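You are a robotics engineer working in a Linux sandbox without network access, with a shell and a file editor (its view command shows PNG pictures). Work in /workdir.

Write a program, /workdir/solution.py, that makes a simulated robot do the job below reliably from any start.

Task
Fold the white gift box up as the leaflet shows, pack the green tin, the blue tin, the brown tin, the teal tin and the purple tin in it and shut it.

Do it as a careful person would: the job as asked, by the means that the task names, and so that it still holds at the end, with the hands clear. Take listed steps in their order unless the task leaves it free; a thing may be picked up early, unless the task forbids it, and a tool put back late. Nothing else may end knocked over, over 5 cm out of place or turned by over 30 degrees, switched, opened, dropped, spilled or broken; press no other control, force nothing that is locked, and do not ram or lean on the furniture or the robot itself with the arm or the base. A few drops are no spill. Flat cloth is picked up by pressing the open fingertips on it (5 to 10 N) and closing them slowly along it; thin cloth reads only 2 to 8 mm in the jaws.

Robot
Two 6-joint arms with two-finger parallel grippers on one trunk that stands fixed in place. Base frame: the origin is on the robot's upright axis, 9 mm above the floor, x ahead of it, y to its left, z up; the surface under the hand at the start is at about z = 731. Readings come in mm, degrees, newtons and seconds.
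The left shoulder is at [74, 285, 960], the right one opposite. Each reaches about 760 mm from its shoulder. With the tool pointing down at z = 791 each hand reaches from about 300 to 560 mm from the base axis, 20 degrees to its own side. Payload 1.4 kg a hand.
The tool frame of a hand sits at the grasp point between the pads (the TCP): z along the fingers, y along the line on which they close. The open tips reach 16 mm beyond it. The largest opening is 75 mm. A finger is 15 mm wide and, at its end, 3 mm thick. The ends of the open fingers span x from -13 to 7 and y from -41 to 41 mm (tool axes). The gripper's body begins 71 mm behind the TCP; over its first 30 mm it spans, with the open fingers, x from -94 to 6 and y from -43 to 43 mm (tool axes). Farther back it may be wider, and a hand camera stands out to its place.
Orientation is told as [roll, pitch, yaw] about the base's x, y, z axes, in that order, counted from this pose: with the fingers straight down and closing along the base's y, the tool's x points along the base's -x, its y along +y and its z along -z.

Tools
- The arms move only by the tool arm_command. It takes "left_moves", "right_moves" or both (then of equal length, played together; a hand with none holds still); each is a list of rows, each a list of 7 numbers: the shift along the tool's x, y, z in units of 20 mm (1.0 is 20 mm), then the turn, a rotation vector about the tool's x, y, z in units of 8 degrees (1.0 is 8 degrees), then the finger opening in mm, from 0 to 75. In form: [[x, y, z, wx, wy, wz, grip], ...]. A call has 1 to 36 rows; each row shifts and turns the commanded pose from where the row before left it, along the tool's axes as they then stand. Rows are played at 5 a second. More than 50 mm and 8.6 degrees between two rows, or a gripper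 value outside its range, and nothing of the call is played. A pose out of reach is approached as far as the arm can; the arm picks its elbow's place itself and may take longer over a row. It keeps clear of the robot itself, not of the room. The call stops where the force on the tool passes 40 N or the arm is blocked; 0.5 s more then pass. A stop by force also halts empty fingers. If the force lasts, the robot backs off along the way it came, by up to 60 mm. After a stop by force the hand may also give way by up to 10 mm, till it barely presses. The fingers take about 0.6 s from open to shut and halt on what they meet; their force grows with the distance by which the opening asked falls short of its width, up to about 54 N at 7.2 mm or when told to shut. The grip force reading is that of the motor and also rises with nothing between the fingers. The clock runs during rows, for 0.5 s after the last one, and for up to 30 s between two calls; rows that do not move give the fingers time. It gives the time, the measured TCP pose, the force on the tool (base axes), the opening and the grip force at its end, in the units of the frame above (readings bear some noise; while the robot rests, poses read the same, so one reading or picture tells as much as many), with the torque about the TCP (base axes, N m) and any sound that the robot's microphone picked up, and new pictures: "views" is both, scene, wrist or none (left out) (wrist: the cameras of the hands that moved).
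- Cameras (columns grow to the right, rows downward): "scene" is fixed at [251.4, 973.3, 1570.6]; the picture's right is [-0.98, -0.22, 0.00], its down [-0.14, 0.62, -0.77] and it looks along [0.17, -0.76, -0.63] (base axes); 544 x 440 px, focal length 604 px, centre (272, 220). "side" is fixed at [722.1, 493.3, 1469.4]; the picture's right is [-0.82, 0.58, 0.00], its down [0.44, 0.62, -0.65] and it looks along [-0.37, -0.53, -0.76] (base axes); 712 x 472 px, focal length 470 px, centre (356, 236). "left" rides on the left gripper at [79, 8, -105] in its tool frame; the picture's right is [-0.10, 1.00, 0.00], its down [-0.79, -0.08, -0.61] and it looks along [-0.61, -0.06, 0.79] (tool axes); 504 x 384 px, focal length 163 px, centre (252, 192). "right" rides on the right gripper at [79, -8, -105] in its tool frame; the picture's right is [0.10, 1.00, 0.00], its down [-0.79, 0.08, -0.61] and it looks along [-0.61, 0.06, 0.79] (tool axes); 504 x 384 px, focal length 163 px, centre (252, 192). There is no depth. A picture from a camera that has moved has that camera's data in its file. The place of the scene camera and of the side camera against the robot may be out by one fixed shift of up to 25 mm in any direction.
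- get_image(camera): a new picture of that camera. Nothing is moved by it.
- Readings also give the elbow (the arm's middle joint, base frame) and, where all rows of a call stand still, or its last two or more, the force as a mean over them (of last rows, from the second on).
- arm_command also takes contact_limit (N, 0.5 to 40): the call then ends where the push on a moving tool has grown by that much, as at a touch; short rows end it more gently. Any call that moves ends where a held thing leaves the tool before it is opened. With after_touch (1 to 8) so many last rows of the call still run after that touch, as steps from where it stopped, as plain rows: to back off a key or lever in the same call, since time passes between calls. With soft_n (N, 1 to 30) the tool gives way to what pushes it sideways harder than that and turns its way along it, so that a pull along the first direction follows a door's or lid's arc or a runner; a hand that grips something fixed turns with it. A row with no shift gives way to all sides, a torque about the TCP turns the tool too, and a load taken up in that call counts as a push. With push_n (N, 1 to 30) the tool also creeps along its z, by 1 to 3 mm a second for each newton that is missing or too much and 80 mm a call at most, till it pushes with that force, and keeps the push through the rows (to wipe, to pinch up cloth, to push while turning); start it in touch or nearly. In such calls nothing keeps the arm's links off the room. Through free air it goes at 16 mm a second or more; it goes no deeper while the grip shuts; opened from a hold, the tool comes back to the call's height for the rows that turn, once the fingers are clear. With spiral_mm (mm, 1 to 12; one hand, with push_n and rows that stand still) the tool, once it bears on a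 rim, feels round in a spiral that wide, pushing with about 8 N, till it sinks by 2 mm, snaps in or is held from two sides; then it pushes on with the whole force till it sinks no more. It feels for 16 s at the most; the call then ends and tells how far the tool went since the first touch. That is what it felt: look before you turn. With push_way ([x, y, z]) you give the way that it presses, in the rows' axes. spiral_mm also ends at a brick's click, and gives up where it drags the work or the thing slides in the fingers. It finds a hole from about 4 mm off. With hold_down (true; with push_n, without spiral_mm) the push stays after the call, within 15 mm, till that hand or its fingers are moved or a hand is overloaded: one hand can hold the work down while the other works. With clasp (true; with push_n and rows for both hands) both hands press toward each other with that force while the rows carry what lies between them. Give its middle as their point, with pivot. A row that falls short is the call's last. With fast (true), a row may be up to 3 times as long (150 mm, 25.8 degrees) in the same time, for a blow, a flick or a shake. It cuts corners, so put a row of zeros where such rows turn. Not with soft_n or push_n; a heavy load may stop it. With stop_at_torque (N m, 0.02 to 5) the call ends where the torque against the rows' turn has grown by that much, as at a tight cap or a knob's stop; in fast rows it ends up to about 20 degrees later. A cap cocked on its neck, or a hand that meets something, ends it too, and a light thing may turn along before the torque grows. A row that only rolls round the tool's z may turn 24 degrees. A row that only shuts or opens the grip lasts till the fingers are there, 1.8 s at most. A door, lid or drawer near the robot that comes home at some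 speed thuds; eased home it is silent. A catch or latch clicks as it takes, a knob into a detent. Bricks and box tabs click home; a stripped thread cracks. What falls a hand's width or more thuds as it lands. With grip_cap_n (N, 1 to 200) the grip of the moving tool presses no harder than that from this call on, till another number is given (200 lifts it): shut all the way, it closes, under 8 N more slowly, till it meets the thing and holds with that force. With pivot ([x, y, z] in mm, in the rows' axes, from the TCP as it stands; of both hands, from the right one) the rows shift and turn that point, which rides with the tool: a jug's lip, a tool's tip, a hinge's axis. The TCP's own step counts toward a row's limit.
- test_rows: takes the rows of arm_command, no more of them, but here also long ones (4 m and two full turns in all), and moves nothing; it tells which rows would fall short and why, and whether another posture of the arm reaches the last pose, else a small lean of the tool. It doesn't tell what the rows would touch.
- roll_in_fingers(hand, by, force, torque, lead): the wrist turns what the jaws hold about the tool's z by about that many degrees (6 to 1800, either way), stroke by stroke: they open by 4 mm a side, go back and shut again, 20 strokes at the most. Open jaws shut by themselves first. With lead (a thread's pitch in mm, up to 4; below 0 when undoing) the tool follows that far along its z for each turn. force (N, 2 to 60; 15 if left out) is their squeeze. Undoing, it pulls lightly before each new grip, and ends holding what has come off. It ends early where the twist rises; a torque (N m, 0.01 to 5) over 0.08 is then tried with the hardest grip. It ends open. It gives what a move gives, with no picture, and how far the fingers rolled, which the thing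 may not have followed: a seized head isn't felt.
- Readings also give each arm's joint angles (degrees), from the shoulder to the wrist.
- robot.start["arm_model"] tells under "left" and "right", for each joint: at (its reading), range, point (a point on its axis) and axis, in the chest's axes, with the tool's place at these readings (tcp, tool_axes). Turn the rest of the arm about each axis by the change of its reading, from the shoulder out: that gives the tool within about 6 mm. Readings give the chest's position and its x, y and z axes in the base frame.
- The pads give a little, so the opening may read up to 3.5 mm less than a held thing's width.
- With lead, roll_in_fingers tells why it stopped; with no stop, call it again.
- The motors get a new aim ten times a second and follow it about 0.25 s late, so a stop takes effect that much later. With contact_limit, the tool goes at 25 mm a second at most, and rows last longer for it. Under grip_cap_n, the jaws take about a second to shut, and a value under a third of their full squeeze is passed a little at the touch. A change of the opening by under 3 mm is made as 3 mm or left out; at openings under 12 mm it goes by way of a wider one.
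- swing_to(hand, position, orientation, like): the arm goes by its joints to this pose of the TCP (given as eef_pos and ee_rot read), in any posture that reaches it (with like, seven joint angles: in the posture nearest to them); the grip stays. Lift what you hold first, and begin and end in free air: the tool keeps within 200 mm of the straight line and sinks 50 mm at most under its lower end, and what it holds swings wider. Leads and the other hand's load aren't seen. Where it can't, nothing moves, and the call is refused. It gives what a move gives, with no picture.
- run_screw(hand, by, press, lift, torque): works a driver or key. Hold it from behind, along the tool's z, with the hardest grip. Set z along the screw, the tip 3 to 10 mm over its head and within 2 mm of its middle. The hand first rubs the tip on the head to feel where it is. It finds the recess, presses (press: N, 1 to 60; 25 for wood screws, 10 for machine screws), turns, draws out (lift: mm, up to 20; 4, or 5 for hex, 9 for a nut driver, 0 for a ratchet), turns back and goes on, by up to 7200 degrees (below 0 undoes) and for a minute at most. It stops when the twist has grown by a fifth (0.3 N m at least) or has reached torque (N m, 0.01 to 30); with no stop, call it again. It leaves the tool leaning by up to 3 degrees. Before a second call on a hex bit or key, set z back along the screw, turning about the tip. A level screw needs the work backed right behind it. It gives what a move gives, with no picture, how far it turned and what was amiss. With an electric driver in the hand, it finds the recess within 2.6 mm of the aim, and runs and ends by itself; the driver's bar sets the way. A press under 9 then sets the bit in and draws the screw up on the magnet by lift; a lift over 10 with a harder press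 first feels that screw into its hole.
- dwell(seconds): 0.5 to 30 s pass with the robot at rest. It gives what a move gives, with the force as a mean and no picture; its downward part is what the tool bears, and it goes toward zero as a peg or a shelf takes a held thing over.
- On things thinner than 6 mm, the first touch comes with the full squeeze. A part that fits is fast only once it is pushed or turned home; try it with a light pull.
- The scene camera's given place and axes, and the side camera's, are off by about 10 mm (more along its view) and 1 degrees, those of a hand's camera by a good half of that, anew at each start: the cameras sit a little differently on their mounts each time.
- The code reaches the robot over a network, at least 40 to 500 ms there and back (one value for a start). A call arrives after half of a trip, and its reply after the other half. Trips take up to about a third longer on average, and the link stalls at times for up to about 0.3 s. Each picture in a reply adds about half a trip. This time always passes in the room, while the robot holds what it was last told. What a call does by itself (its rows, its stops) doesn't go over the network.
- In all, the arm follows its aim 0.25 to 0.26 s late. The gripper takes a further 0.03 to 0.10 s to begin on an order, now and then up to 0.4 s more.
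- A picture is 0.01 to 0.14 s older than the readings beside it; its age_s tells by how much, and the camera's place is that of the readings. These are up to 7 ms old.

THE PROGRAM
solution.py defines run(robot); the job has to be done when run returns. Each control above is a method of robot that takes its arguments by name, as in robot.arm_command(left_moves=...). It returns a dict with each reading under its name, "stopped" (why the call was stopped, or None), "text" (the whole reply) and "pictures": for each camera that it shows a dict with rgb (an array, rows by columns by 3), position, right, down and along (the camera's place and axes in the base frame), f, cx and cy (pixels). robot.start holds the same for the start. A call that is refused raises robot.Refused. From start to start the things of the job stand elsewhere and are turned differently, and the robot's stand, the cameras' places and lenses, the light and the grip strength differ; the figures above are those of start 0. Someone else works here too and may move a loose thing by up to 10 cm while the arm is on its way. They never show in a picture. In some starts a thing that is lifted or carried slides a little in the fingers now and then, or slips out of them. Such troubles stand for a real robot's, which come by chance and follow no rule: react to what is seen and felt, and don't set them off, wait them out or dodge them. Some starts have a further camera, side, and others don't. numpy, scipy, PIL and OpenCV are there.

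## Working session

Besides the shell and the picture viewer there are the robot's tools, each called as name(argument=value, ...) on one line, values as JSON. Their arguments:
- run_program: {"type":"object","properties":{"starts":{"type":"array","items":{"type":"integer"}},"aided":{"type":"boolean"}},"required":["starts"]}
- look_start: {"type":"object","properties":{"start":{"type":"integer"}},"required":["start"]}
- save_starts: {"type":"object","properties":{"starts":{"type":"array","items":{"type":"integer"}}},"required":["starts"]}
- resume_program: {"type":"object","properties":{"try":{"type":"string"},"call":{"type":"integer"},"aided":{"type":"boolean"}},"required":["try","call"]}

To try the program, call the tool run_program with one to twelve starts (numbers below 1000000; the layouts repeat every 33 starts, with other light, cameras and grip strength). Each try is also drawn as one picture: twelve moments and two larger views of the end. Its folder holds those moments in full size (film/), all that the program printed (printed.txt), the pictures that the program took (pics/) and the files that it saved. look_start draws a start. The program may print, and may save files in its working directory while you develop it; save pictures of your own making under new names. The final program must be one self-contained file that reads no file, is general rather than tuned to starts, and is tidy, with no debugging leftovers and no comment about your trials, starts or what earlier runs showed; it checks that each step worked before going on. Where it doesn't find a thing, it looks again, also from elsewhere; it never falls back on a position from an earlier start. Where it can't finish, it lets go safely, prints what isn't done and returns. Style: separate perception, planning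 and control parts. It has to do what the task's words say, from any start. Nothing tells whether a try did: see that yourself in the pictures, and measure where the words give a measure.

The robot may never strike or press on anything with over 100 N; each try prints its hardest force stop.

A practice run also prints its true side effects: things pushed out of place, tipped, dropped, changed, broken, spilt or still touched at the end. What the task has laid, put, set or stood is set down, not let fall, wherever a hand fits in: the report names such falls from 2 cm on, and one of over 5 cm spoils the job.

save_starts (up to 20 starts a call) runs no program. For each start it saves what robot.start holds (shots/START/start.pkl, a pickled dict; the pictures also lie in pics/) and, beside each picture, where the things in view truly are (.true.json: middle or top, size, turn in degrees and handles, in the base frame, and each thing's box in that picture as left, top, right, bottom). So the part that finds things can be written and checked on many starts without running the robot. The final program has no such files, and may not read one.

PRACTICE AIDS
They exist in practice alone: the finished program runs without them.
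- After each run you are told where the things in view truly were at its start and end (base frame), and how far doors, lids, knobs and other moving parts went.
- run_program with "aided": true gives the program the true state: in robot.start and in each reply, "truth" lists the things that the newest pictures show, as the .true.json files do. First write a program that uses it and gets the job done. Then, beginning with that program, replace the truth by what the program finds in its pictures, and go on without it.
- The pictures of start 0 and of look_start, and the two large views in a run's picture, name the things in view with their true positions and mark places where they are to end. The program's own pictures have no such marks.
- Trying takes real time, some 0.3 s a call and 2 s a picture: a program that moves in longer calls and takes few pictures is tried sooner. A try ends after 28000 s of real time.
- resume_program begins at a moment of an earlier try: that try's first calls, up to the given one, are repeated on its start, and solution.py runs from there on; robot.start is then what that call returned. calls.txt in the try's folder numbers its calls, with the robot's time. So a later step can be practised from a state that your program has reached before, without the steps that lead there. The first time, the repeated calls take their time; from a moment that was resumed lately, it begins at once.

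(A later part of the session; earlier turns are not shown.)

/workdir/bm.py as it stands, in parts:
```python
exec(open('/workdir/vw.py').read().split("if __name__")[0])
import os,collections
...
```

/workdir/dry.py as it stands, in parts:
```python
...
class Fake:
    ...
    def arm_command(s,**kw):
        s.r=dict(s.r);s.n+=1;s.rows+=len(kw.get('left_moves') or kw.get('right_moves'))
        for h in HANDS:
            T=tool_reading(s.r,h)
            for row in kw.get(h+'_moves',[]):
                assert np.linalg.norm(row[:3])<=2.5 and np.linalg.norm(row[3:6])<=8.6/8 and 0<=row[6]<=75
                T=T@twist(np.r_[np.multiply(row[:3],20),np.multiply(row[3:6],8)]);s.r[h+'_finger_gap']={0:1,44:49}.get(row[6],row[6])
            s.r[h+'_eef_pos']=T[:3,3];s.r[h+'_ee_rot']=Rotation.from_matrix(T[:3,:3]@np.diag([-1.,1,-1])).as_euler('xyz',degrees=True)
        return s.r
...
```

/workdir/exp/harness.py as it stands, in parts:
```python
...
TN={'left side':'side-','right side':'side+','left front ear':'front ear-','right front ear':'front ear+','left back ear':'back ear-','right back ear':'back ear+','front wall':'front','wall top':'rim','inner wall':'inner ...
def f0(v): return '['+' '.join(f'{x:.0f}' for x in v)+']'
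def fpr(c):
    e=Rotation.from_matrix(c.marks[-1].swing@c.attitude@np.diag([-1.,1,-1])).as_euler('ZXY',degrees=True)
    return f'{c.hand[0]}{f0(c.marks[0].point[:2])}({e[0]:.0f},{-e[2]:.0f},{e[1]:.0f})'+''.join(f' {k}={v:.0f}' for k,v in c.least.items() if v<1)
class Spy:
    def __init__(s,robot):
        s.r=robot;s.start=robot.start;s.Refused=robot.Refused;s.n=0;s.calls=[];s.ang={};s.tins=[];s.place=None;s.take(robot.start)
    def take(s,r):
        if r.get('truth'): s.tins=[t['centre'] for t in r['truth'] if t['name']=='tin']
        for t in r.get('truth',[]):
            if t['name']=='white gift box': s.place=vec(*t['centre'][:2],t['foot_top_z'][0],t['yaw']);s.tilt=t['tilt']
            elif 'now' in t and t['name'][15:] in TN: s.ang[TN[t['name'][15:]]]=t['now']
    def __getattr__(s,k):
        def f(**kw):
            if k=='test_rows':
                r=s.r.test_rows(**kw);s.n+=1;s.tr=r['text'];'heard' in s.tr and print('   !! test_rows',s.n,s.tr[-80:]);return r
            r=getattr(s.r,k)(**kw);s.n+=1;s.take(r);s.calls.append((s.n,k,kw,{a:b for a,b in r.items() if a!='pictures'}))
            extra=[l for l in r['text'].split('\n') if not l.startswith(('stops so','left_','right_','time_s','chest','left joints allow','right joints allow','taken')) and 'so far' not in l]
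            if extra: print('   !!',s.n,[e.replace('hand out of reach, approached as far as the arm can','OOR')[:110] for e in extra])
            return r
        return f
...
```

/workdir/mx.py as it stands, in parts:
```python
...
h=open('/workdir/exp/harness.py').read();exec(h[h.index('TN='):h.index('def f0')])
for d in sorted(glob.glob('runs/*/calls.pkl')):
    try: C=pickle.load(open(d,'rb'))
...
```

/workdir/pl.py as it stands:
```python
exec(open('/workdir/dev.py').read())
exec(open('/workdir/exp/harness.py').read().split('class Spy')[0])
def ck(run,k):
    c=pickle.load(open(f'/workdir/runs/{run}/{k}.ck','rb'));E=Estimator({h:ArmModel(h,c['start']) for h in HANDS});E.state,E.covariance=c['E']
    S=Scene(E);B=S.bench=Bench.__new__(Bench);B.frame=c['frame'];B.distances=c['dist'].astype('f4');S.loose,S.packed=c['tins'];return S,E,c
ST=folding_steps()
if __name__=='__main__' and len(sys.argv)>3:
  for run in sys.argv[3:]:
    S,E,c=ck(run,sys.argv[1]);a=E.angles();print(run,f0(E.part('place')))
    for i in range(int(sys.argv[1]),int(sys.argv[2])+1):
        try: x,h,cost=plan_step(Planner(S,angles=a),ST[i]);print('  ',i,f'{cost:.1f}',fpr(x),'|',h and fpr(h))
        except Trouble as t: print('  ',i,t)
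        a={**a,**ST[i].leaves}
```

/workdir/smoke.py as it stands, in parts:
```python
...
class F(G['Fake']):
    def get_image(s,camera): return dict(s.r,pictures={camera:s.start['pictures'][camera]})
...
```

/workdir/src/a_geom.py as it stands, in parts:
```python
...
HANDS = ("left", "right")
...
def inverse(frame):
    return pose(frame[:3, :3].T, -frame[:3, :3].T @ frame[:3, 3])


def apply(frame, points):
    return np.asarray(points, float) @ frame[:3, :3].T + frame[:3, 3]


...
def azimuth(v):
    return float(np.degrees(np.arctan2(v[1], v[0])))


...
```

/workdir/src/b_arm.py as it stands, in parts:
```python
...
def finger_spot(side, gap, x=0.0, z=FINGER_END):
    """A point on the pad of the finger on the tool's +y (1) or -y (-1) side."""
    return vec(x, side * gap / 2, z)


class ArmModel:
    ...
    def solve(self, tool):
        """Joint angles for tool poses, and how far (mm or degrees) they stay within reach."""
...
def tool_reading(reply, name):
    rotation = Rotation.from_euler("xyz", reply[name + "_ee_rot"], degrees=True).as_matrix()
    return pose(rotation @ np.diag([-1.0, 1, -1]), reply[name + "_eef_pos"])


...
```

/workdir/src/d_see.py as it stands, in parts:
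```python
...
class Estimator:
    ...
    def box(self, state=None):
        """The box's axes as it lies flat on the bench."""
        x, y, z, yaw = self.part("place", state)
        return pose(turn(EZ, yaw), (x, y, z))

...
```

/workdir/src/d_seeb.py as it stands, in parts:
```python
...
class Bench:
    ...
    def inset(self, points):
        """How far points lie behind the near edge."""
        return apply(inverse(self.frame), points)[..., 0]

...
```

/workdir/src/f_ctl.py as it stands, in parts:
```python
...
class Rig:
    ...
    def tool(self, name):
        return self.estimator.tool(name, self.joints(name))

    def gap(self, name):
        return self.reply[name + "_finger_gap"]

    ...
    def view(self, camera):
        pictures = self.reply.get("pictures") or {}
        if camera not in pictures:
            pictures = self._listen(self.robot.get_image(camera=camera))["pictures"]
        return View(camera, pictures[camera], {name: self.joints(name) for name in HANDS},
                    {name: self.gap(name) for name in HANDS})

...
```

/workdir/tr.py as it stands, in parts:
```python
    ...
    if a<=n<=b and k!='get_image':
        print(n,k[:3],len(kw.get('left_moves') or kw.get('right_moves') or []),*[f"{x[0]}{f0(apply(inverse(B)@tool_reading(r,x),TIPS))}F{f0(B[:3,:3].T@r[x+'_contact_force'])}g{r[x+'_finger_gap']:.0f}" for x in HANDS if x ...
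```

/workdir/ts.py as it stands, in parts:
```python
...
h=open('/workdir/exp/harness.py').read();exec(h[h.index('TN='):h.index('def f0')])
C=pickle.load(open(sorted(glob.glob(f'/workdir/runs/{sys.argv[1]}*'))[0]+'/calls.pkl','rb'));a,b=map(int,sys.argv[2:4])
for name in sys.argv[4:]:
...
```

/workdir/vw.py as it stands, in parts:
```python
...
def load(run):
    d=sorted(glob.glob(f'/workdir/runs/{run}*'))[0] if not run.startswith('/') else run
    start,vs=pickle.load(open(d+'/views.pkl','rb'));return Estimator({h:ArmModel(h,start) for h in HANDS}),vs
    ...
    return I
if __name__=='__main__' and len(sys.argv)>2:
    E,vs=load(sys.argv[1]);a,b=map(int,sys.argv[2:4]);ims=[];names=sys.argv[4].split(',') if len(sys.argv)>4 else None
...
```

View /workdir/runs/099_start72/film.png

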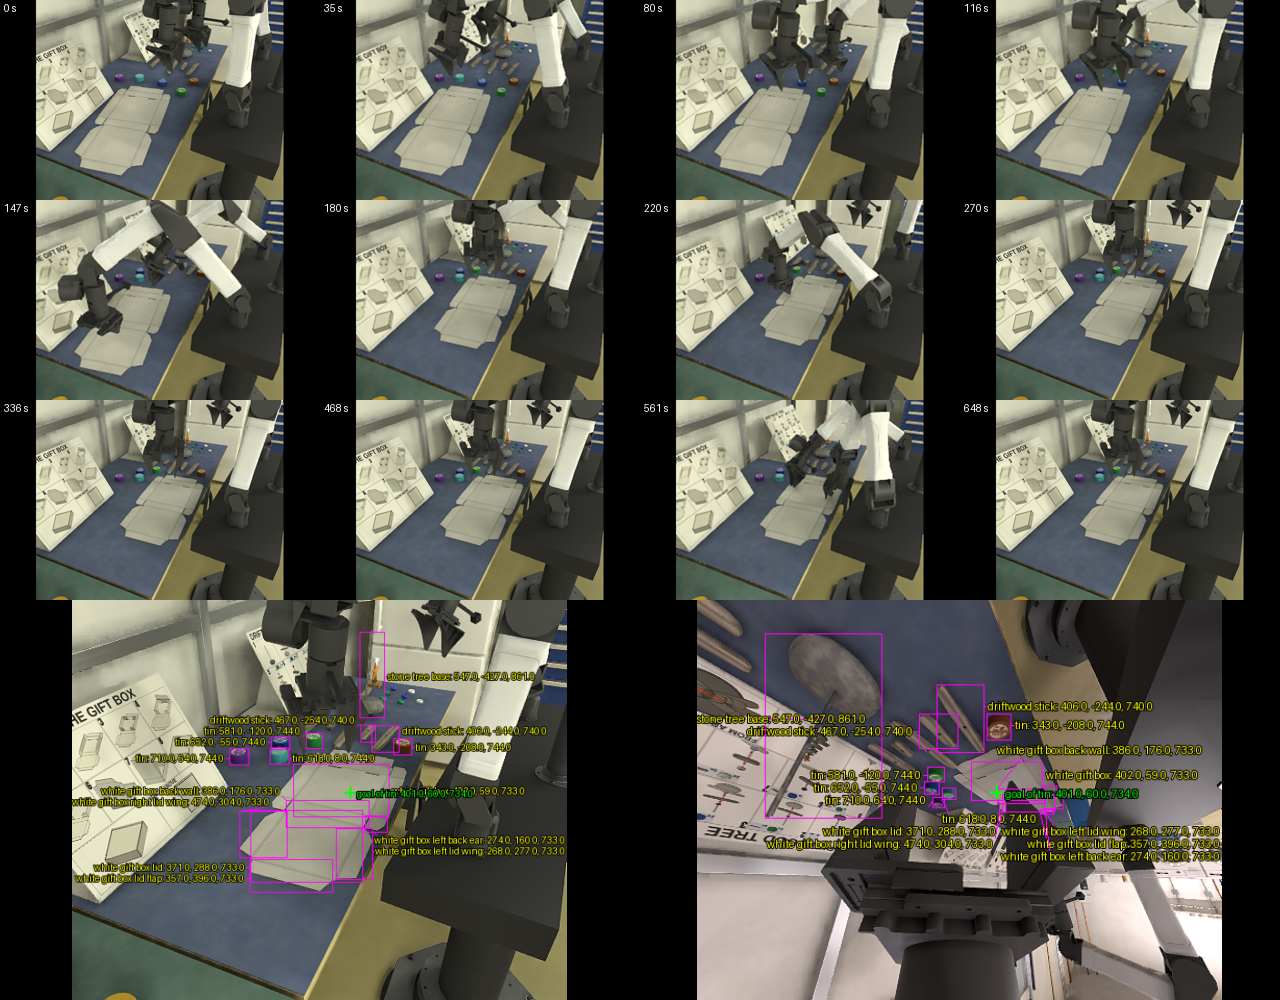

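```bash
cd /workdir && cat dev.py | head -20; cat > tr2.py <<'E'
"""tr2.py RUN a b : fingertip pads (estimated, box axes) after each call"""
exec(open('/workdir/vw.py').read().split("if __name__")[0])
h=open('/workdir/exp/harness.py').read();exec(h[:h.index('class Spy')])
d=sorted(glob.glob(f'/workdir/runs/{sys.argv[1]}*'))[0];C=pickle.load(open(d+'/calls.pkl','rb'));E,vs=load(d);ang={};shown={};bt=''
rng=list(map(int,sys.argv[2:]))
for n,k,kw,r in C:
    for t in r.get('truth',[]):
        if t['name']=='white gift box': bt=f0([*t['centre'],t['yaw'],t['tilt']])
        elif 'now' in t and t['name'][15:] in TN: ang[TN[t['name'][15:]]]=t['now']
    ch={k:v for k,v in ang.items() if abs(v-shown.get(k,0))>1.5};shown.update(ch)
    if any(a<=n<=b for a,b in zip(rng[::2],rng[1::2])) and k!='get_image':
        p=([p for p in vs if p['n']>n]+vs[-1:])[0];E.state=p['state'];out=[]
        for x in HANDS:
            if x+'_moves' in kw:
                T=inverse(E.box())@E.tool(x,E.arms[x].solve(tool_reading(r,x))[0]);g=r[x+'_finger_gap']
                out.append(x[0]+''.join(f0(apply(T,finger_spot(s,g,4))) for s in (-1,1))+'F'+f0(E.box()[:3,:3].T@r[x+'_contact_force']))
        print(n,k[:3],len(kw.get('left_moves') or kw.get('right_moves') or []),*out,bt if bt!=shown.get('bt') else '',*[f'{k}={v:.0f}' for k,v in ch.items()]);shown['bt']=bt
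E
python3 tr2.py 099_start72 135 156 207 232; echo; python3 tr2.py 099_start69 30 56 190 215; cat src/b_arm.py | sed -n 1,200p
```

```text
import pickle,sys,glob,json,time
for f in sorted(glob.glob('/workdir/src/*.py')): exec(compile(open(f).read(),f,'exec'))
np.set_printoptions(suppress=True,precision=1,linewidth=200)
def draw_last(E,k=2):
    v,hid,o,fits=E.last
    I=cv2.resize(v.rgb[...,::-1],None,fx=k,fy=k,interpolation=cv2.INTER_CUBIC)
    for p,f,c in zip(o.pixels,fits,o.on_card):
        cv2.circle(I,tuple(int(round(x)) for x in (p+.5)*k-.5),1,((255,200,0) if c else (0,255,0)) if f else ((255,0,255) if c else (0,0,255)),-1)
    return I
def grid(ims,cols,out='/workdir/v/m.png'):
    h=max(i.shape[0] for i in ims);w=max(i.shape[1] for i in ims)
    W=np.zeros((h*-(-len(ims)//cols),w*cols,3),np.uint8)
    for k,i in enumerate(ims): W[k//cols*h:k//cols*h+i.shape[0],k%cols*w:k%cols*w+i.shape[1]]=i
    cv2.imwrite(out,W)
def draw_hull(pic,arms,tools,gaps,k=1.5):
    I=cv2.resize(np.asarray(pic['rgb'])[...,::-1],None,fx=k,fy=k);I=(255*(I/255.)**.6).astype(np.uint8);C=inverse(camera_pose(pic))
    for h in tools:
        c,r=arms[h].hull(tools[h],gaps[h]);c=apply(C,c)
        for p,rr in list(zip(c,r))[28:]:
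            if p[2]>50: cv2.circle(I,(int(k*(pic['cx']+pic['f']*p[0]/p[2])),int(k*(pic['cy']+pic['f']*p[1]/p[2]))),int(k*pic['f']*rr/p[2]),(0,255,0) if h=='left' else (0,0,255),1)
136 arm 25 r[-79 -0 81][-149 -0 74]F[1 0 0] [401 59 733 8 0]
139 arm 6 l[116 27 1][99 37 2]F[-2 2 22] r[-79 5 21][-149 5 13]F[-1 -2 2] 
141 arm 1 r[-79 4 21][-148 4 13]F[-0 -0 1] 
143 arm 4 l[116 27 1][99 37 2]F[-2 2 22] r[-82 2 6][-152 2 -0]F[1 -1 6] 
145 arm 32 l[112 28 0][95 38 1]F[3 1 20] r[36 -8 162][-32 -5 145]F[-4 -2 0] 
146 dwe 0 
148 arm 13 l[116 27 1][99 37 2]F[-3 3 22] r[-78 -0 80][-147 0 73]F[-0 -0 -2] 
150 arm 3 l[116 25 4][99 35 4]F[-6 3 1] 
152 arm 25 r[-108 -444 234][-162 -393 235]F[0 1 -1] 
154 arm 7 l[116 25 75][98 35 75]F[-1 1 -1] 
156 arm 27 l[-87 273 239][-14 292 240]F[3 0 1] 
208 arm 17 r[-80 -58 81][-150 -58 73]F[0 -1 3] [401 60 733 8 0]
211 arm 6 l[95 1 2][115 1 1]F[-2 1 23] r[-82 -56 18][-152 -56 11]F[-2 -2 1] [401 59 733 8 0]
213 arm 1 r[-82 -56 18][-151 -56 11]F[-0 -1 -0] 
215 arm 1 r[-81 -57 18][-151 -57 11]F[2 2 -1] 
217 arm 1 r[-80 -58 18][-149 -58 11]F[-1 -2 0] 
219 arm 4 l[95 1 2][115 1 1]F[-1 1 23] r[-81 -57 9][-150 -56 2]F[0 -1 8] 
221 arm 32 l[91 2 -0][111 2 -0]F[3 2 24] r[38 -45 170][-29 -45 152]F[-7 -5 -1] [402 59 733 8 0]
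222 dwe 0 
224 arm 13 l[96 1 1][116 1 1]F[-1 2 23] r[-77 -57 81][-147 -58 73]F[1 2 -1] 
226 arm 3 l[99 -3 5][119 -3 4]F[1 0 1] 
228 arm 17 r[-109 -442 238][-163 -391 238]F[-1 -0 -3] 
230 arm 7 l[98 -3 76][118 -2 75]F[0 0 -1] 
232 arm 23 l[-86 276 239][-14 294 239]F[1 -1 1] 

31 arm 32 r[-80 -58 82][-150 -58 75]F[-2 -3 1] [474 215 738 -7 0]
34 arm 6 l[96 -4 0][114 6 -0]F[-2 0 21] r[-84 -55 22][-153 -56 16]F[-0 1 1] 
36 arm 1 r[-82 -56 21][-151 -56 15]F[2 3 0] 
38 arm 1 r[-82 -58 19][-151 -58 12]F[0 1 0] 
40 arm 1 r[-82 -59 19][-151 -59 12]F[-1 -2 -0] 
42 arm 4 l[96 -4 -1][113 6 -1]F[1 1 20] r[-83 -63 5][-152 -63 -1]F[-0 1 6] 
44 arm 1 r[-83 -63 5][-153 -63 -2]F[-4 -5 8] 
46 arm 32 l[93 -7 -2][110 3 -2]F[7 1 20] r[41 -81 146][-27 -75 132]F[-5 -6 -1] 
47 dwe 0 
49 arm 13 l[96 -3 -0][113 7 -1]F[-1 -0 21] r[-76 -59 80][-146 -59 73]F[-1 -1 -3] 
51 arm 5 l[101 -5 6][118 5 6]F[-4 -1 1] 
53 arm 33 r[-40 -621 238][-105 -583 238]F[2 -1 2] 
55 arm 7 l[101 -4 77][118 6 77]F[-4 -0 -1] 
191 arm 18 r[-82 -32 81][-151 -32 74]F[1 -0 2] [434 8 738 8 0]
194 arm 6 l[93 -0 -2][113 -0 -3]F[0 -0 22] r[-85 -26 20][-154 -26 13]F[0 1 1] 
196 arm 1 r[-85 -27 16][-154 -27 10]F[0 -0 -0] 
198 arm 1 r[-81 -27 18][-150 -27 11]F[-2 -1 0] 
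200 arm 1 r[-79 -29 19][-148 -29 12]F[0 0 -1] 
202 arm 4 l[92 -0 -2][113 -0 -3]F[1 -1 20] r[-79 -29 10][-148 -29 3]F[2 -0 9] 
204 arm 33 l[90 -3 -2][110 -3 -2]F[2 1 21] r[-9 -34 152][-79 -33 147]F[-9 -1 1] [455 11 795 8 38] back=12 front=2 side-=4 side+=38
205 dwe 0 
207 arm 13 l[94 0 -1][114 0 -2]F[-0 1 22] r[-82 -28 83][-151 -28 76]F[-1 0 -2] [435 8 746 8 5] back=1 side-=1 side+=5
209 arm 5 l[97 -5 6][118 -5 6]F[-2 3 3] 
211 arm 18 r[-129 -380 238][-195 -345 238]F[-0 0 0]  wing+=2
213 arm 7 l[96 -3 77][117 -2 77]F[5 -3 -1] [435 8 738 8 0] side+=12
215 arm 23 l[-26 393 237][43 422 237]F[-3 -1 -1] 

# ---------------------------------------------------------------------------
# Robot model
# ---------------------------------------------------------------------------

FINGER_END = 17.7
TIPS = (-1, 0, FINGER_END)
OPEN = 75.0
CHEST = vec((-160, -450, 800), (160, 450, 850))


def other_hand(hand):
    return HANDS[hand == "left"]


def finger_spot(side, gap, x=0.0, z=FINGER_END):
    """A point on the pad of the finger on the tool's +y (1) or -y (-1) side."""
    return vec(x, side * gap / 2, z)


class ArmModel:
    """Closed-form kinematics and a hull of spheres for one arm."""

    JOINTS = [0, 1, 3, 4, 5, 6]
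    STIFFNESS = np.radians([80, 80, 80, 10, 10, 10])
    FLEX = vec(0.18, 0.035, 0.06, 0.35, 0.45, 0.4)
    FRICTION = vec(0.15, 0.36, 0.24, 0.22, 0.2, 0.16)
    FINGER_HULL = np.array([
        (1, 1, 10, 5), (0, 2, 1, 7), (-1, 3, -12, 8), (-15, 3, -12, 7), (-1, 6, -27, 9),
        (-16, 6, -27, 9), (-30, 5, -27, 8), (-3, 9, -44, 12), (-24, 9, -44, 12), (-46, 8, -44, 11),
        (-4, 11, -60, 14), (-30, 11, -60, 14), (-55, 11, -58, 13), (-76, 10, -58, 18)], float)
    BODY_HULL = np.array(
        [(x, y, -76, 19) for x in (-12, -45, -78) for y in (-30, 0, 30)]
        + [(-44, 0, z, 32) for z in (-100, -125, -150, -175)] + [(-82, 0, -98, 18)], float)

    def __init__(self, name, start):
        model = start["arm_model"][name]
        at = np.array(model["at"])[self.JOINTS]
        points = np.array(model["point"])[self.JOINTS] + start["chest position"]
        axes = np.array(model["axis"])[self.JOINTS]
        tool = pose(Rotation.from_matrix(np.array(model["tool_axes"]).T).as_matrix(),
                    np.add(model["tcp"], start["chest position"]))
        self.limits = np.array(model["range"])[self.JOINTS]
        self.mirror = np.sign(axes[0, 2])
        self.base = vec(*points[0, :2], points[1, 2])
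        out = heading(self.mirror * at[0])
        forearm = points[3] - points[2]
        wrist = points[5] + axes[5] * ((points[4] - points[5]) @ axes[5])
        self.shoulder = (points[1] - self.base) @ out
        self.upper = np.linalg.norm(points[2] - points[1])
        self.fore = np.linalg.norm(forearm)
        self.crank = at[1] + at[2] - np.degrees(np.arctan2(forearm @ out, forearm[2]))
        self.link = np.linalg.norm(wrist - points[3])
        self.wrist = apply(inverse(tool), wrist)
        self.camera = inverse(tool_reading(start, name)) @ camera_pose(start["pictures"][name])

    @staticmethod
    def _pitched(out, degrees):
        a = np.radians(degrees)[..., None]
        return np.sin(a) * out + np.cos(a) * EZ

    def _plane(self, q1):
        a = np.radians(self.mirror * q1)
        return (np.stack([np.cos(a), np.sin(a), 0 * a], -1), np.stack([-np.sin(a), np.cos(a), 0 * a], -1))

    def chain(self, q):
        """Tool pose, and a point on and the direction of each joint's axis."""
        q = np.asarray(q, float)
        out, across = self._plane(q[..., 0])
        pitch = q[..., 1:4].sum(-1)
        shoulder = self.base + self.shoulder * out
        elbow = shoulder + self.upper * self._pitched(out, q[..., 1])
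        knuckle = elbow + self.fore * self._pitched(out, q[..., 1] + q[..., 2] - self.crank)
        along, back = self._pitched(out, pitch), self._pitched(out, pitch + 90)
        wrist = knuckle + self.link * along
        swing = np.radians(self.mirror * (q[..., 4] - 90))[..., None]
        spin = np.radians(self.mirror * q[..., 5])[..., None]
        z = np.cos(swing) * along - np.sin(swing) * across
        x = np.cos(spin) * back + np.sin(spin) * np.cross(z, back)
        tool = np.zeros(q.shape[:-1] + (4, 4))
        tool[..., :3, :3] = np.stack([x, np.cross(z, x), z], -1)
        tool[..., :3, 3] = wrist - tool[..., :3, :3] @ self.wrist
        tool[..., 3, 3] = 1
        points = np.stack([self.base + 0 * out, shoulder, elbow, knuckle, wrist, wrist], -2)
        axes = np.stack([self.mirror * EZ + 0 * out, across, across, across, self.mirror * back, self.mirror * z], -2)
        return tool, points, axes

    def solve(self, tool):
        """Joint angles for tool poses, and how far (mm or degrees) they stay within reach."""
        wrist = tool[..., :3, 3] + tool[..., :3, :3] @ self.wrist - self.base
        q1 = self.mirror * np.degrees(np.arctan2(wrist[..., 1], wrist[..., 0]))
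        out, across = self._plane(q1)
        x, z = tool[..., :3, 0], tool[..., :3, 2]
        q5 = 90 - self.mirror * np.degrees(np.arcsin(np.clip((z * across).sum(-1), -1, 1)))
        pitch = np.degrees(np.arctan2((z * out).sum(-1), z[..., 2])) % 360
        back = self._pitched(out, pitch + 90)
        q6 = self.mirror * np.degrees(np.arctan2((x * np.cross(z, back)).sum(-1), (x * back).sum(-1)))
        knuckle = wrist - self.link * self._pitched(out, pitch) - self.shoulder * out
        span = np.linalg.norm(knuckle, axis=-1)
        bend = np.arccos(np.clip((span ** 2 - self.upper ** 2 - self.fore ** 2) / (2 * self.upper * self.fore), -1, 1))
        q2 = np.degrees(np.arctan2((knuckle * out).sum(-1), knuckle[..., 2])
                        - np.arctan2(self.fore * np.sin(bend), self.upper + self.fore * np.cos(bend)))
        q3 = np.degrees(bend) + self.crank
        q = np.stack([q1, q2, q3, pitch - q2 - q3, q5, q6], -1)
        margin = np.minimum(q - self.limits[:, 0], self.limits[:, 1] - q).min(-1)
        return q, np.minimum(margin, self.upper + self.fore - span)

    def levers(self, q):
        """Joint torques (N m) for each newton and each N m that the fingertips exert."""
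        tool, points, axes = self.chain(q)
        tips = tool[..., None, :3, 3] + FINGER_END * tool[..., None, :3, 2]
        return np.cross(axes, tips - points) / 1000, axes

    def give(self, q, force, torque):
        """How far (degrees) the joints give way when the fingertips exert a force and a torque."""
        per_force, per_torque = self.levers(q)
        return (per_force @ force + per_torque @ torque) * (1 / self.STIFFNESS + self.FLEX)

    def weight_torques(self, q):
        tool, points, axes = self.chain(q)
        _, shoulder, elbow, knuckle, wrist, _ = np.moveaxis(points, -2, 0)
        masses = [(2, 1.4, (shoulder + elbow) / 2), (3, 1.0, (elbow + knuckle) / 2),
                  (4, 0.5, wrist - 45 * axes[..., 4, :]), (5, 1.0, tool[..., :3, :] @ (-42, 0, -115, 1))]
        return sum(np.cross(centre[..., None, :] - points, axes)[..., 2] * mass * 0.00981 * (np.arange(6) < joints)
                   for joints, mass, centre in masses)

    def hand_hull(self, gap):
        """Spheres (x, y, z, radius) in tool axes: fingers, body and camera."""
        finger = self.FINGER_HULL + (0, gap / 2, 0, 0)
        lens = self.camera[:3, 3] - 12 * self.camera[:3, 2]
        rod = [(x, lens[1] / 2, lens[2], 9) for x in np.arange(-5, lens[0] - 15, 17)]
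        return np.vstack([finger, finger * (1, -1, 1, 1), self.BODY_HULL, rod, [(*lens, 19)]])

    def hull(self, tool, gap):
        """Centres and radii of spheres around the hand (first) and the arm."""
        hand = self.hand_hull(gap)
        _, points, axes = self.chain(self.solve(tool)[0])
        shoulder, elbow, knuckle, wrist = (points[..., i, :] for i in (1, 2, 3, 4))
        ahead = unit(knuckle - elbow)
        lift = np.cross(ahead, axes[..., 1, :])
        motor = -self.mirror * axes[..., 4, :]
        arm = [(wrist + 66 * motor, 41), ((wrist + knuckle) / 2 + 25 * motor, 38),
               (knuckle, 54), (elbow, 55), (elbow + 40 * lift + 31 * ahead, 82)]
        arm += [(knuckle + t * (elbow + 58 * lift - knuckle), max(34, 19 + 45 * t)) for t in np.arange(1, 6) / 6]
        arm += [(shoulder + t * (elbow - shoulder), 44) for t in (0.2, 0.4, 0.6, 0.8)]
        centres = np.einsum("...ij,kj->...ki", tool[..., :3, :3], hand[:, :3]) + tool[..., None, :3, 3]
        return (np.concatenate([centres, np.stack([c for c, _ in arm], -2)], -2),
                np.r_[hand[:, 3], [r for _, r in arm]])


def tool_reading(reply, name):
    rotation = Rotation.from_euler("xyz", reply[name + "_ee_rot"], degrees=True).as_matrix()
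    return pose(rotation @ np.diag([-1.0, 1, -1]), reply[name + "_eef_pos"])


def camera_pose(picture):
    axes = np.column_stack([picture["right"], picture["down"], picture["along"]])
    return pose(Rotation.from_matrix(axes).as_matrix(), picture["position"])
```

```bash
cd /workdir && cat > exp/replay.py <<'E'
import pickle,numpy as np,cv2
def run(robot):
    C=pickle.load(open(f'/workdir/runs/{RUN}/calls.pkl','rb'));out=[]
    def shot(tag,r):
        p={c:robot.get_image(camera=c)['pictures'][c] for c in CAMS};out.append((tag,{a:b for a,b in r.items() if a!='pictures'},p))
    shot('0',robot.start)
    for n,k,kw,r in C:
        if A<n<=B and k=='arm_command':
            cuts=[0]+[c for c in CUTS.get(n,[]) ]+[36]
            for a,b in zip(cuts,cuts[1:]):
                part={x:v[a:b] for x,v in kw.items()}
                if not list(part.values())[0]: break
                r=robot.arm_command(**part);t=[t for t in r.get('truth',[]) if t['name']=='white gift box']
                print(n,b,r[HAND+'_eef_pos'],r[HAND+'_contact_force'],t and (t[0]['centre'],t[0]['tilt']))
                if b<36: shot(f'{n}.{b}',r)
    pickle.dump(out,open('shots.pkl','wb'))
E
(cat exp/replay.py; echo "RUN='099_start72';A=143;B=145;CUTS={145:[2,5,9,13]};CAMS=['right'];HAND='right'") > solution.py
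```

```text
(no output)
```

resume_program(try="099_start72", call=143, aided=true)

```text
start 72: the program ran to its end; ended at 243 s after 10 calls; force stops 0; side effects: glass box right side is still touched; picture: runs/100_start72/film.png
truly, at the start (base frame, mm): white gift box middle [488.0, 249.0, 733.0], turned 15.0 degrees; tin middle [358.0, 40.0, 744.0], turned 159.0 degrees; white gift box inside top [487.0, 251.0, 734.0], turned 15.0 degrees; tin middle [484.0, 0.0, 744.0], turned -173.0 degrees; tin middle [343.0, -88.0, 744.0], turned -152.0 degrees; tin middle [615.0, 11.0, 744.0], turned -32.0 degrees; tin middle [710.0, 64.0, 744.0], turned 148.0 degrees; white gift box left side middle [378.0, 221.0, 733.0], turned to 0.0 degrees (shut 90.0, open 0.0); driftwood stick middle [406.0, -244.0, 740.0], turned -88.0 degrees; white gift box left back ear middle [349.0, 335.0, 733.0], turned to 0.0 degrees (shut 90.0, open 0.0); white gift box left front ear middle [408.0, 104.0, 733.0], turned to -0.0 degrees (shut 90.0, open 0.0); driftwood stick middle [467.0, -254.0, 740.0], turned -87.0 degrees; white gift box back wall middle [458.0, 364.0, 733.0], turned to -0.0 degrees (shut 90.0, open 0.0); driftwood stick middle [525.0, -224.0, 740.0], turned -83.0 degrees; white gift box left lid wing middle [329.0, 450.0, 733.0], turned to 0.0 degrees (shut 90.0, open 0.0); white gift box front wall middle [517.0, 135.0, 733.0], turned to -0.0 degrees (shut 90.0, open 0.0)
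truly, at the end (base frame, mm): white gift box middle [401.0, 59.0, 733.0], turned 8.0 degrees; tin middle [581.0, -120.0, 744.0], turned 148.0 degrees; white gift box inside top [401.0, 61.0, 734.0], turned 8.0 degrees; tin middle [652.0, -55.0, 744.0], turned -173.0 degrees; tin middle [343.0, -208.0, 744.0], turned -152.0 degrees; tin middle [618.0, 8.0, 744.0], turned -31.0 degrees; tin middle [710.0, 64.0, 744.0], turned 148.0 degrees; white gift box right side middle [513.0, 74.0, 733.0], turned to -0.0 degrees (shut 90.0, open 0.0); white gift box right back ear middle [497.0, 191.0, 733.0], turned to 0.1 degrees (shut 90.0, open 0.0); white gift box back wall middle [385.0, 177.0, 733.0], turned to 0.0 degrees (shut 90.0, open 0.0); white gift box right front ear middle [529.0, -45.0, 733.0], turned to 0.0 degrees (shut 90.0, open 0.0); white gift box front wall middle [416.0, -58.0, 733.0], turned to 0.0 degrees (shut 90.0, open 0.0); white gift box right lid wing middle [473.0, 305.0, 733.0], turned to 0.0 degrees (shut 90.0, open 0.0); white gift box left side middle [289.0, 45.0, 733.0], turned to 0.0 degrees (shut 90.0, open 0.0); white gift box wall top middle [420.0, -82.0, 733.0], turned to -0.0 degrees (shut 90.0, open 0.0); white gift box lid middle [371.0, 289.0, 733.0], turned to -0.0 degrees (shut 90.0, open 0.0)
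truly, parts that move: white gift box left side turns from 90 (shut) to 0 (open) degrees: 0 at the start, 0 to 0 on the way, 0 at the end; white gift box left back ear turns from 90 (shut) to 0 (open) degrees: 0 at the start, 0 to 0 on the way, 0 at the end; white gift box left front ear turns from 90 (shut) to 0 (open) degrees: -0 at the start, -0 to -0 on the way, 0 at the end; white gift box back wall turns from 90 (shut) to 0 (open) degrees: -0 at the start, -0 to -0 on the way, 0 at the end; white gift box left lid wing turns from 90 (shut) to 0 (open) degrees: 0 at the start, 0 to 0 on the way, 0 at the end; white gift box front wall turns from 90 (shut) to 0 (open) degrees: -0 at the start, -0 to -0 on the way, 0 at the end; white gift box lid turns from 90 (shut) to 0 (open) degrees: 0 at the start, 0 to 0 on the way, -0 at the end; white gift box right lid wing turns from 90 (shut) to 0 (open) degrees: 0 at the start, 0 to 0 on the way, 0 at the end
145 2 [288.9, 46.1, 748.5] [-4.4, -0.4, 6.0] ([401.0, 59.0, 733.0], 0)
145 5 [298.1, 46.9, 748.3] [-10.3, -3.7, 8.6] ([401.0, 59.0, 733.0], 0)
145 9 [298.4, 47.1, 748.6] [-12.3, -3.1, 2.4] ([401.0, 59.0, 733.0], 0)
145 13 [298.8, 47.6, 749.0] [-10.8, -2.1, 2.7] ([401.0, 59.0, 733.0], 0)
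145 36 [401.5, 55.8, 900.5] [-3.4, -2.3, -1.8] ([401.0, 59.0, 733.0], 0)
```

```bash
cd /workdir && (cat exp/replay.py; echo "RUN='099_start72';A=143;B=145;CUTS={145:[13,14,15,16,17,18,19,20,21,22,24,26]};CAMS=['right'];HAND='right'") > solution.py
```

```text
(no output)
```

resume_program(try="099_start72", call=143, aided=true)

```text
start 72: the program ran to its end; ended at 251 s after 26 calls; force stops 0; side effects: glass box right side is still touched; picture: runs/101_start72/film.png
truly, at the start (base frame, mm): white gift box middle [488.0, 249.0, 733.0], turned 15.0 degrees; tin middle [358.0, 40.0, 744.0], turned 159.0 degrees; white gift box inside top [487.0, 251.0, 734.0], turned 15.0 degrees; tin middle [484.0, 0.0, 744.0], turned -173.0 degrees; tin middle [343.0, -88.0, 744.0], turned -152.0 degrees; tin middle [615.0, 11.0, 744.0], turned -32.0 degrees; tin middle [710.0, 64.0, 744.0], turned 148.0 degrees; white gift box left side middle [378.0, 221.0, 733.0], turned to 0.0 degrees (shut 90.0, open 0.0); driftwood stick middle [406.0, -244.0, 740.0], turned -88.0 degrees; white gift box left back ear middle [349.0, 335.0, 733.0], turned to 0.0 degrees (shut 90.0, open 0.0); white gift box left front ear middle [408.0, 104.0, 733.0], turned to -0.0 degrees (shut 90.0, open 0.0); driftwood stick middle [467.0, -254.0, 740.0], turned -87.0 degrees; white gift box back wall middle [458.0, 364.0, 733.0], turned to -0.0 degrees (shut 90.0, open 0.0); driftwood stick middle [525.0, -224.0, 740.0], turned -83.0 degrees; white gift box left lid wing middle [329.0, 450.0, 733.0], turned to 0.0 degrees (shut 90.0, open 0.0); white gift box front wall middle [517.0, 135.0, 733.0], turned to -0.0 degrees (shut 90.0, open 0.0)
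truly, at the end (base frame, mm): white gift box middle [401.0, 59.0, 733.0], turned 8.0 degrees; tin middle [581.0, -120.0, 744.0], turned 148.0 degrees; white gift box inside top [401.0, 61.0, 734.0], turned 8.0 degrees; tin middle [343.0, -208.0, 744.0], turned -152.0 degrees; tin middle [618.0, 8.0, 744.0], turned -31.0 degrees; tin middle [710.0, 64.0, 744.0], turned 148.0 degrees; white gift box right side middle [513.0, 74.0, 733.0], turned to -0.0 degrees (shut 90.0, open 0.0); white gift box right back ear middle [497.0, 191.0, 733.0], turned to 0.0 degrees (shut 90.0, open 0.0); white gift box left side middle [289.0, 45.0, 733.0], turned to 0.0 degrees (shut 90.0, open 0.0); white gift box back wall middle [385.0, 177.0, 733.0], turned to -0.0 degrees (shut 90.0, open 0.0); white gift box front wall middle [416.0, -58.0, 733.0], turned to 0.0 degrees (shut 90.0, open 0.0); white gift box right front ear middle [529.0, -45.0, 733.0], turned to 0.0 degrees (shut 90.0, open 0.0); white gift box left front ear middle [305.0, -75.0, 733.0], turned to 0.0 degrees (shut 90.0, open 0.0); white gift box wall top middle [420.0, -82.0, 733.0], turned to -0.0 degrees (shut 90.0, open 0.0); white gift box left back ear middle [274.0, 161.0, 733.0], turned to 0.0 degrees (shut 90.0, open 0.0); white gift box inner wall middle [423.0, -107.0, 733.0], turned to 0.0 degrees (shut 90.0, open 0.0)
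truly, parts that move: white gift box left side turns from 90 (shut) to 0 (open) degrees: 0 at the start, 0 to 0 on the way, 0 at the end; white gift box left back ear turns from 90 (shut) to 0 (open) degrees: 0 at the start, 0 to 0 on the way, 0 at the end; white gift box left front ear turns from 90 (shut) to 0 (open) degrees: -0 at the start, -0 to -0 on the way, 0 at the end; white gift box back wall turns from 90 (shut) to 0 (open) degrees: -0 at the start, -0 to -0 on the way, -0 at the end; white gift box left lid wing turns from 90 (shut) to 0 (open) degrees: 0 at the start, 0 to 0 on the way, 0 at the end; white gift box front wall turns from 90 (shut) to 0 (open) degrees: -0 at the start, -0 to -0 on the way, 0 at the end; white gift box right side turns from 90 (shut) to 0 (open) degrees: -0 at the start, -0 to -0 on the way, -0 at the end; white gift box right back ear turns from 90 (shut) to 0 (open) degrees: 0 at the start, 0 to 0 on the way, 0 at the end
145 13 [298.9, 47.1, 748.9] [-12.9, -3.4, 2.7] ([401.0, 59.0, 733.0], 0)
145 14 [299.1, 47.4, 749.7] [-10.8, -4.5, -0.5] ([401.0, 59.0, 733.0], 0)
145 15 [299.1, 47.1, 749.9] [-8.5, 0.9, -5.0] ([401.0, 59.0, 733.0], 0)
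145 16 [316.3, 49.3, 765.3] [-0.2, -0.1, -0.3] ([401.0, 59.0, 733.0], 0)
145 17 [312.7, 44.2, 764.0] [-0.6, -0.9, -1.3] ([401.0, 59.0, 733.0], 0)
145 18 [315.4, 45.7, 773.3] [-0.4, 0.7, -1.2] ([401.0, 59.0, 733.0], 0)
145 19 [318.9, 44.6, 781.1] [1.8, 1.7, -0.9] ([401.0, 59.0, 733.0], 0)
145 20 [320.3, 45.0, 788.0] [-0.5, -0.6, -1.0] ([401.0, 59.0, 733.0], 0)
145 21 [322.1, 42.6, 793.1] [0.8, 1.6, -3.3] ([401.0, 59.0, 733.0], 0)
145 22 [325.3, 43.9, 800.9] [-0.8, 0.6, -0.6] ([401.0, 59.0, 733.0], 0)
145 24 [331.3, 44.5, 813.8] [-2.0, -0.8, -0.5] ([401.0, 59.0, 733.0], 0)
145 26 [338.2, 44.3, 825.0] [-1.9, -1.0, 0.6] ([401.0, 59.0, 733.0], 0)
145 36 [362.5, 42.9, 845.7] [-4.0, -3.1, -0.4] ([401.0, 59.0, 733.0], 0)
```

```bash
cd /workdir && python3 - <<'E'
import pickle,cv2,numpy as np
o=pickle.load(open('runs/101_start72/shots.pkl','rb'))
ims=[cv2.resize(np.asarray(p['right']['rgb'])[120:300,130:380,::-1],None,fx=2,fy=2,interpolation=cv2.INTER_CUBIC) for t,r,p in o if t in('0','145.13','145.15','145.16')]
I=np.vstack([np.hstack(ims[:2]),np.hstack(ims[2:])]);cv2.imwrite('v/m.png',(255*(I/255.)**.7).astype('u1'))
for t,r,p in o[:6]: print(t,r['right_joint angles'],r['right_ee_rot'],r['right_finger_gap'],r['right_wrist_torque'],r['left_eef_pos'],r['left_contact_force'])
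E
```

```text
0 [54.9, 36.3, 0.0, 117.0, 2.0, 74.2, -46.0] [-8.4, -27.9, 106.6] 69.9 [0.02, -0.14, 0.0] [503.0, 114.6, 748.1] [-1.4, 1.9, 22.0]
145.13 [53.2, 37.4, 0.0, 114.4, 4.1, 73.4, -46.9] [-7.9, -28.0, 105.7] 70.8 [-0.05, -0.29, -0.15] [498.2, 115.4, 747.1] [2.9, 2.3, 21.6]
145.14 [53.2, 37.3, 0.0, 114.3, 4.2, 73.4, -46.9] [-8.0, -28.1, 105.7] 70.8 [0.08, -0.21, -0.16] [498.2, 115.4, 747.2] [3.5, 2.2, 22.1]
145.15 [53.2, 37.2, 0.0, 114.4, 4.2, 73.4, -47.0] [-8.0, -28.1, 105.7] 70.8 [-0.01, -0.08, -0.13] [498.1, 115.4, 747.2] [2.9, 3.0, 22.2]
145.16 [52.4, 35.3, 0.0, 113.8, 4.0, 75.4, -47.8] [-11.9, -28.0, 106.6] 69.9 [0.12, -0.14, 0.02] [504.0, 112.6, 750.3] [5.3, -1.1, 2.8]
145.17 [52.3, 35.3, 0.0, 113.6, 5.9, 75.4, -47.8] [-10.5, -27.0, 106.0] 69.9 [0.02, -0.03, -0.04] [504.1, 113.0, 750.3] [3.3, 0.3, 1.9]
```

View /workdir/v/m.png

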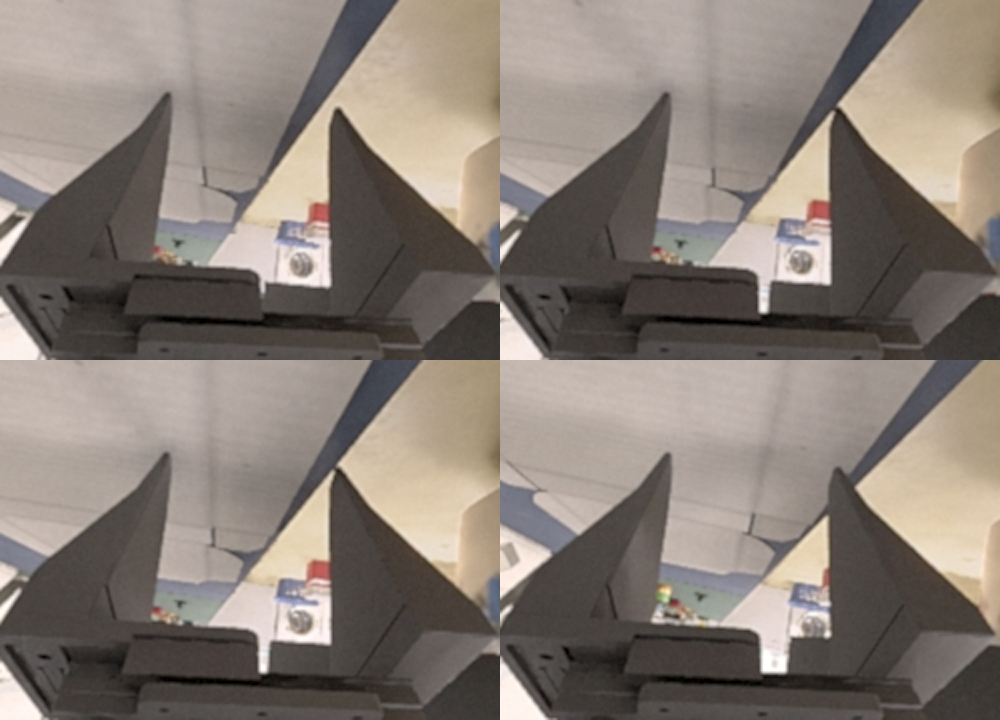

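```bash
cd /workdir && python3 tr2.py 099_start69 340 358 376 391 409 422 550 562; python3 - <<'E'
exec(open('/workdir/pl.py').read())
for r in sorted(glob.glob('runs/099*')):
    S,E,c=ck(r[5:],0);F=S.bench.frame;print(r,f0([np.linalg.norm(F[:2,3]),azimuth(F[:3,0])]),f0([S.bench.inset(apply(E.box(),(-135,0,0)))]),list(S.loose))
E
```

```text
340 arm 1 r[-84 -1 21][-148 -0 14]F[-1 0 -1] [435 9 738 8 0]
342 arm 4 l[33 65 1][51 55 1]F[1 -0 22] r[-87 -3 5][-152 -3 -1]F[-1 -1 6] 
344 arm 1 r[-87 -3 5][-152 -4 -1]F[-0 -1 8] 
346 arm 16 l[30 65 0][48 55 -0]F[5 0 21] r[-38 2 30][-64 2 27]F[-4 -3 9] [436 9 738 8 0] back ear-=-4 front ear-=-4 side-=137
347 dwe 0  back ear-=-8 front ear-=-8
349 arm 10 l[35 66 1][52 56 1]F[-1 -1 21] r[-76 -1 76][-113 -1 72]F[-3 -2 -0]  back ear-=-1 front ear-=-1 side-=82
351 arm 3 l[35 63 6][53 53 6]F[-5 2 2] 
353 arm 27 r[-128 -384 240][-195 -350 240]F[0 0 -1] 
355 arm 7 l[35 64 79][53 54 79]F[2 -1 -1] 
357 arm 21 l[-24 390 238][45 419 238]F[3 -0 1] 
377 arm 1 l[-117 28 45][-83 28 48]F[-1 1 0] 
379 arm 17 l[-38 33 20][-14 34 25]F[-1 0 1] r[56 -35 -4][43 -20 -4]F[1 -2 22] 
380 dwe 0 
382 arm 10 l[-108 30 75][-71 30 79]F[2 -1 -3] r[58 -39 -4][45 -24 -4]F[-1 -1 23]  side-=67
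384 arm 5 r[65 -34 4][52 -18 4]F[-1 -2 4] 
386 arm 27 l[-24 391 238][44 419 239]F[0 -0 -1] 
388 arm 7 r[63 -34 74][50 -18 74]F[-2 -2 -1] 
390 arm 24 r[-132 -384 237][-198 -349 237]F[3 -1 2] 
410 arm 1 r[-126 -62 39][-85 -55 43]F[1 -0 -0] 
412 arm 1 r[-125 -62 40][-84 -56 44]F[-1 1 0] 
414 arm 17 l[32 4 -0][50 -6 -1]F[2 2 22] r[-38 -55 18][-14 -51 24]F[1 0 -0]  side-=82
415 dwe 0 
417 arm 10 l[35 5 0][52 -5 0]F[-0 0 22] r[-108 -66 73][-72 -60 77]F[-2 -1 0]  side-=68
419 arm 3 l[37 1 6][54 -9 6]F[1 1 0] 
421 arm 27 r[-132 -383 238][-198 -348 238]F[1 0 -1] 
551 arm 1 r[-83 2 47][-123 2 42]F[-4 -2 1] [417 97 738 8 0]
553 arm 1 r[-83 3 47][-123 3 42]F[0 1 -1] 
555 arm 17 l[44 52 -2][57 66 -2]F[1 2 24] r[-21 -9 18][-45 -8 13]F[-1 -1 -0]  side-=82
556 dwe 0 [417 96 738 8 0]
558 arm 10 l[46 53 -1][59 68 -2]F[-2 2 24] r[-72 -2 80][-109 -2 76]F[4 3 -2]  side-=67
560 arm 5 l[54 50 5][66 65 5]F[-0 2 1] 
562 arm 29 r[-133 -486 240][-187 -433 240]F[2 -1 -2] 
runs/099_start67 [155 2] [81] ['brown', 'green', 'blue', 'purple', 'teal']
runs/099_start68 [168 0] [56] ['green', 'brown', 'blue', 'purple', 'teal']
runs/099_start69 [280 -8] [23] ['teal', 'brown', 'purple', 'green', 'blue']
runs/099_start72 [280 5] [115] ['brown', 'green', 'purple', 'teal', 'blue']
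runs/099_start73 [268 42] [1] ['brown', 'green', 'blue', 'teal', 'purple']
runs/099_start74 [312 -6] [85] ['brown', 'blue', 'teal', 'green', 'purple']
runs/099_start75 [222 2] [98] ['brown', 'blue', 'green', 'teal', 'purple']
runs/099_start77 [160 30] [51] ['blue', 'green', 'purple', 'brown', 'teal']
runs/099_start80 [160 2] [31] ['green', 'brown', 'purple', 'blue', 'teal']
runs/099_start81 [233 5] [104] ['brown', 'teal', 'purple', 'blue', 'green']
runs/099_start83 [203 -8] [67] ['brown', 'green', 'purple', 'teal', 'blue']
runs/099_start86 [172 -8] [68] ['green', 'brown', 'purple', 'teal', 'blue']
```

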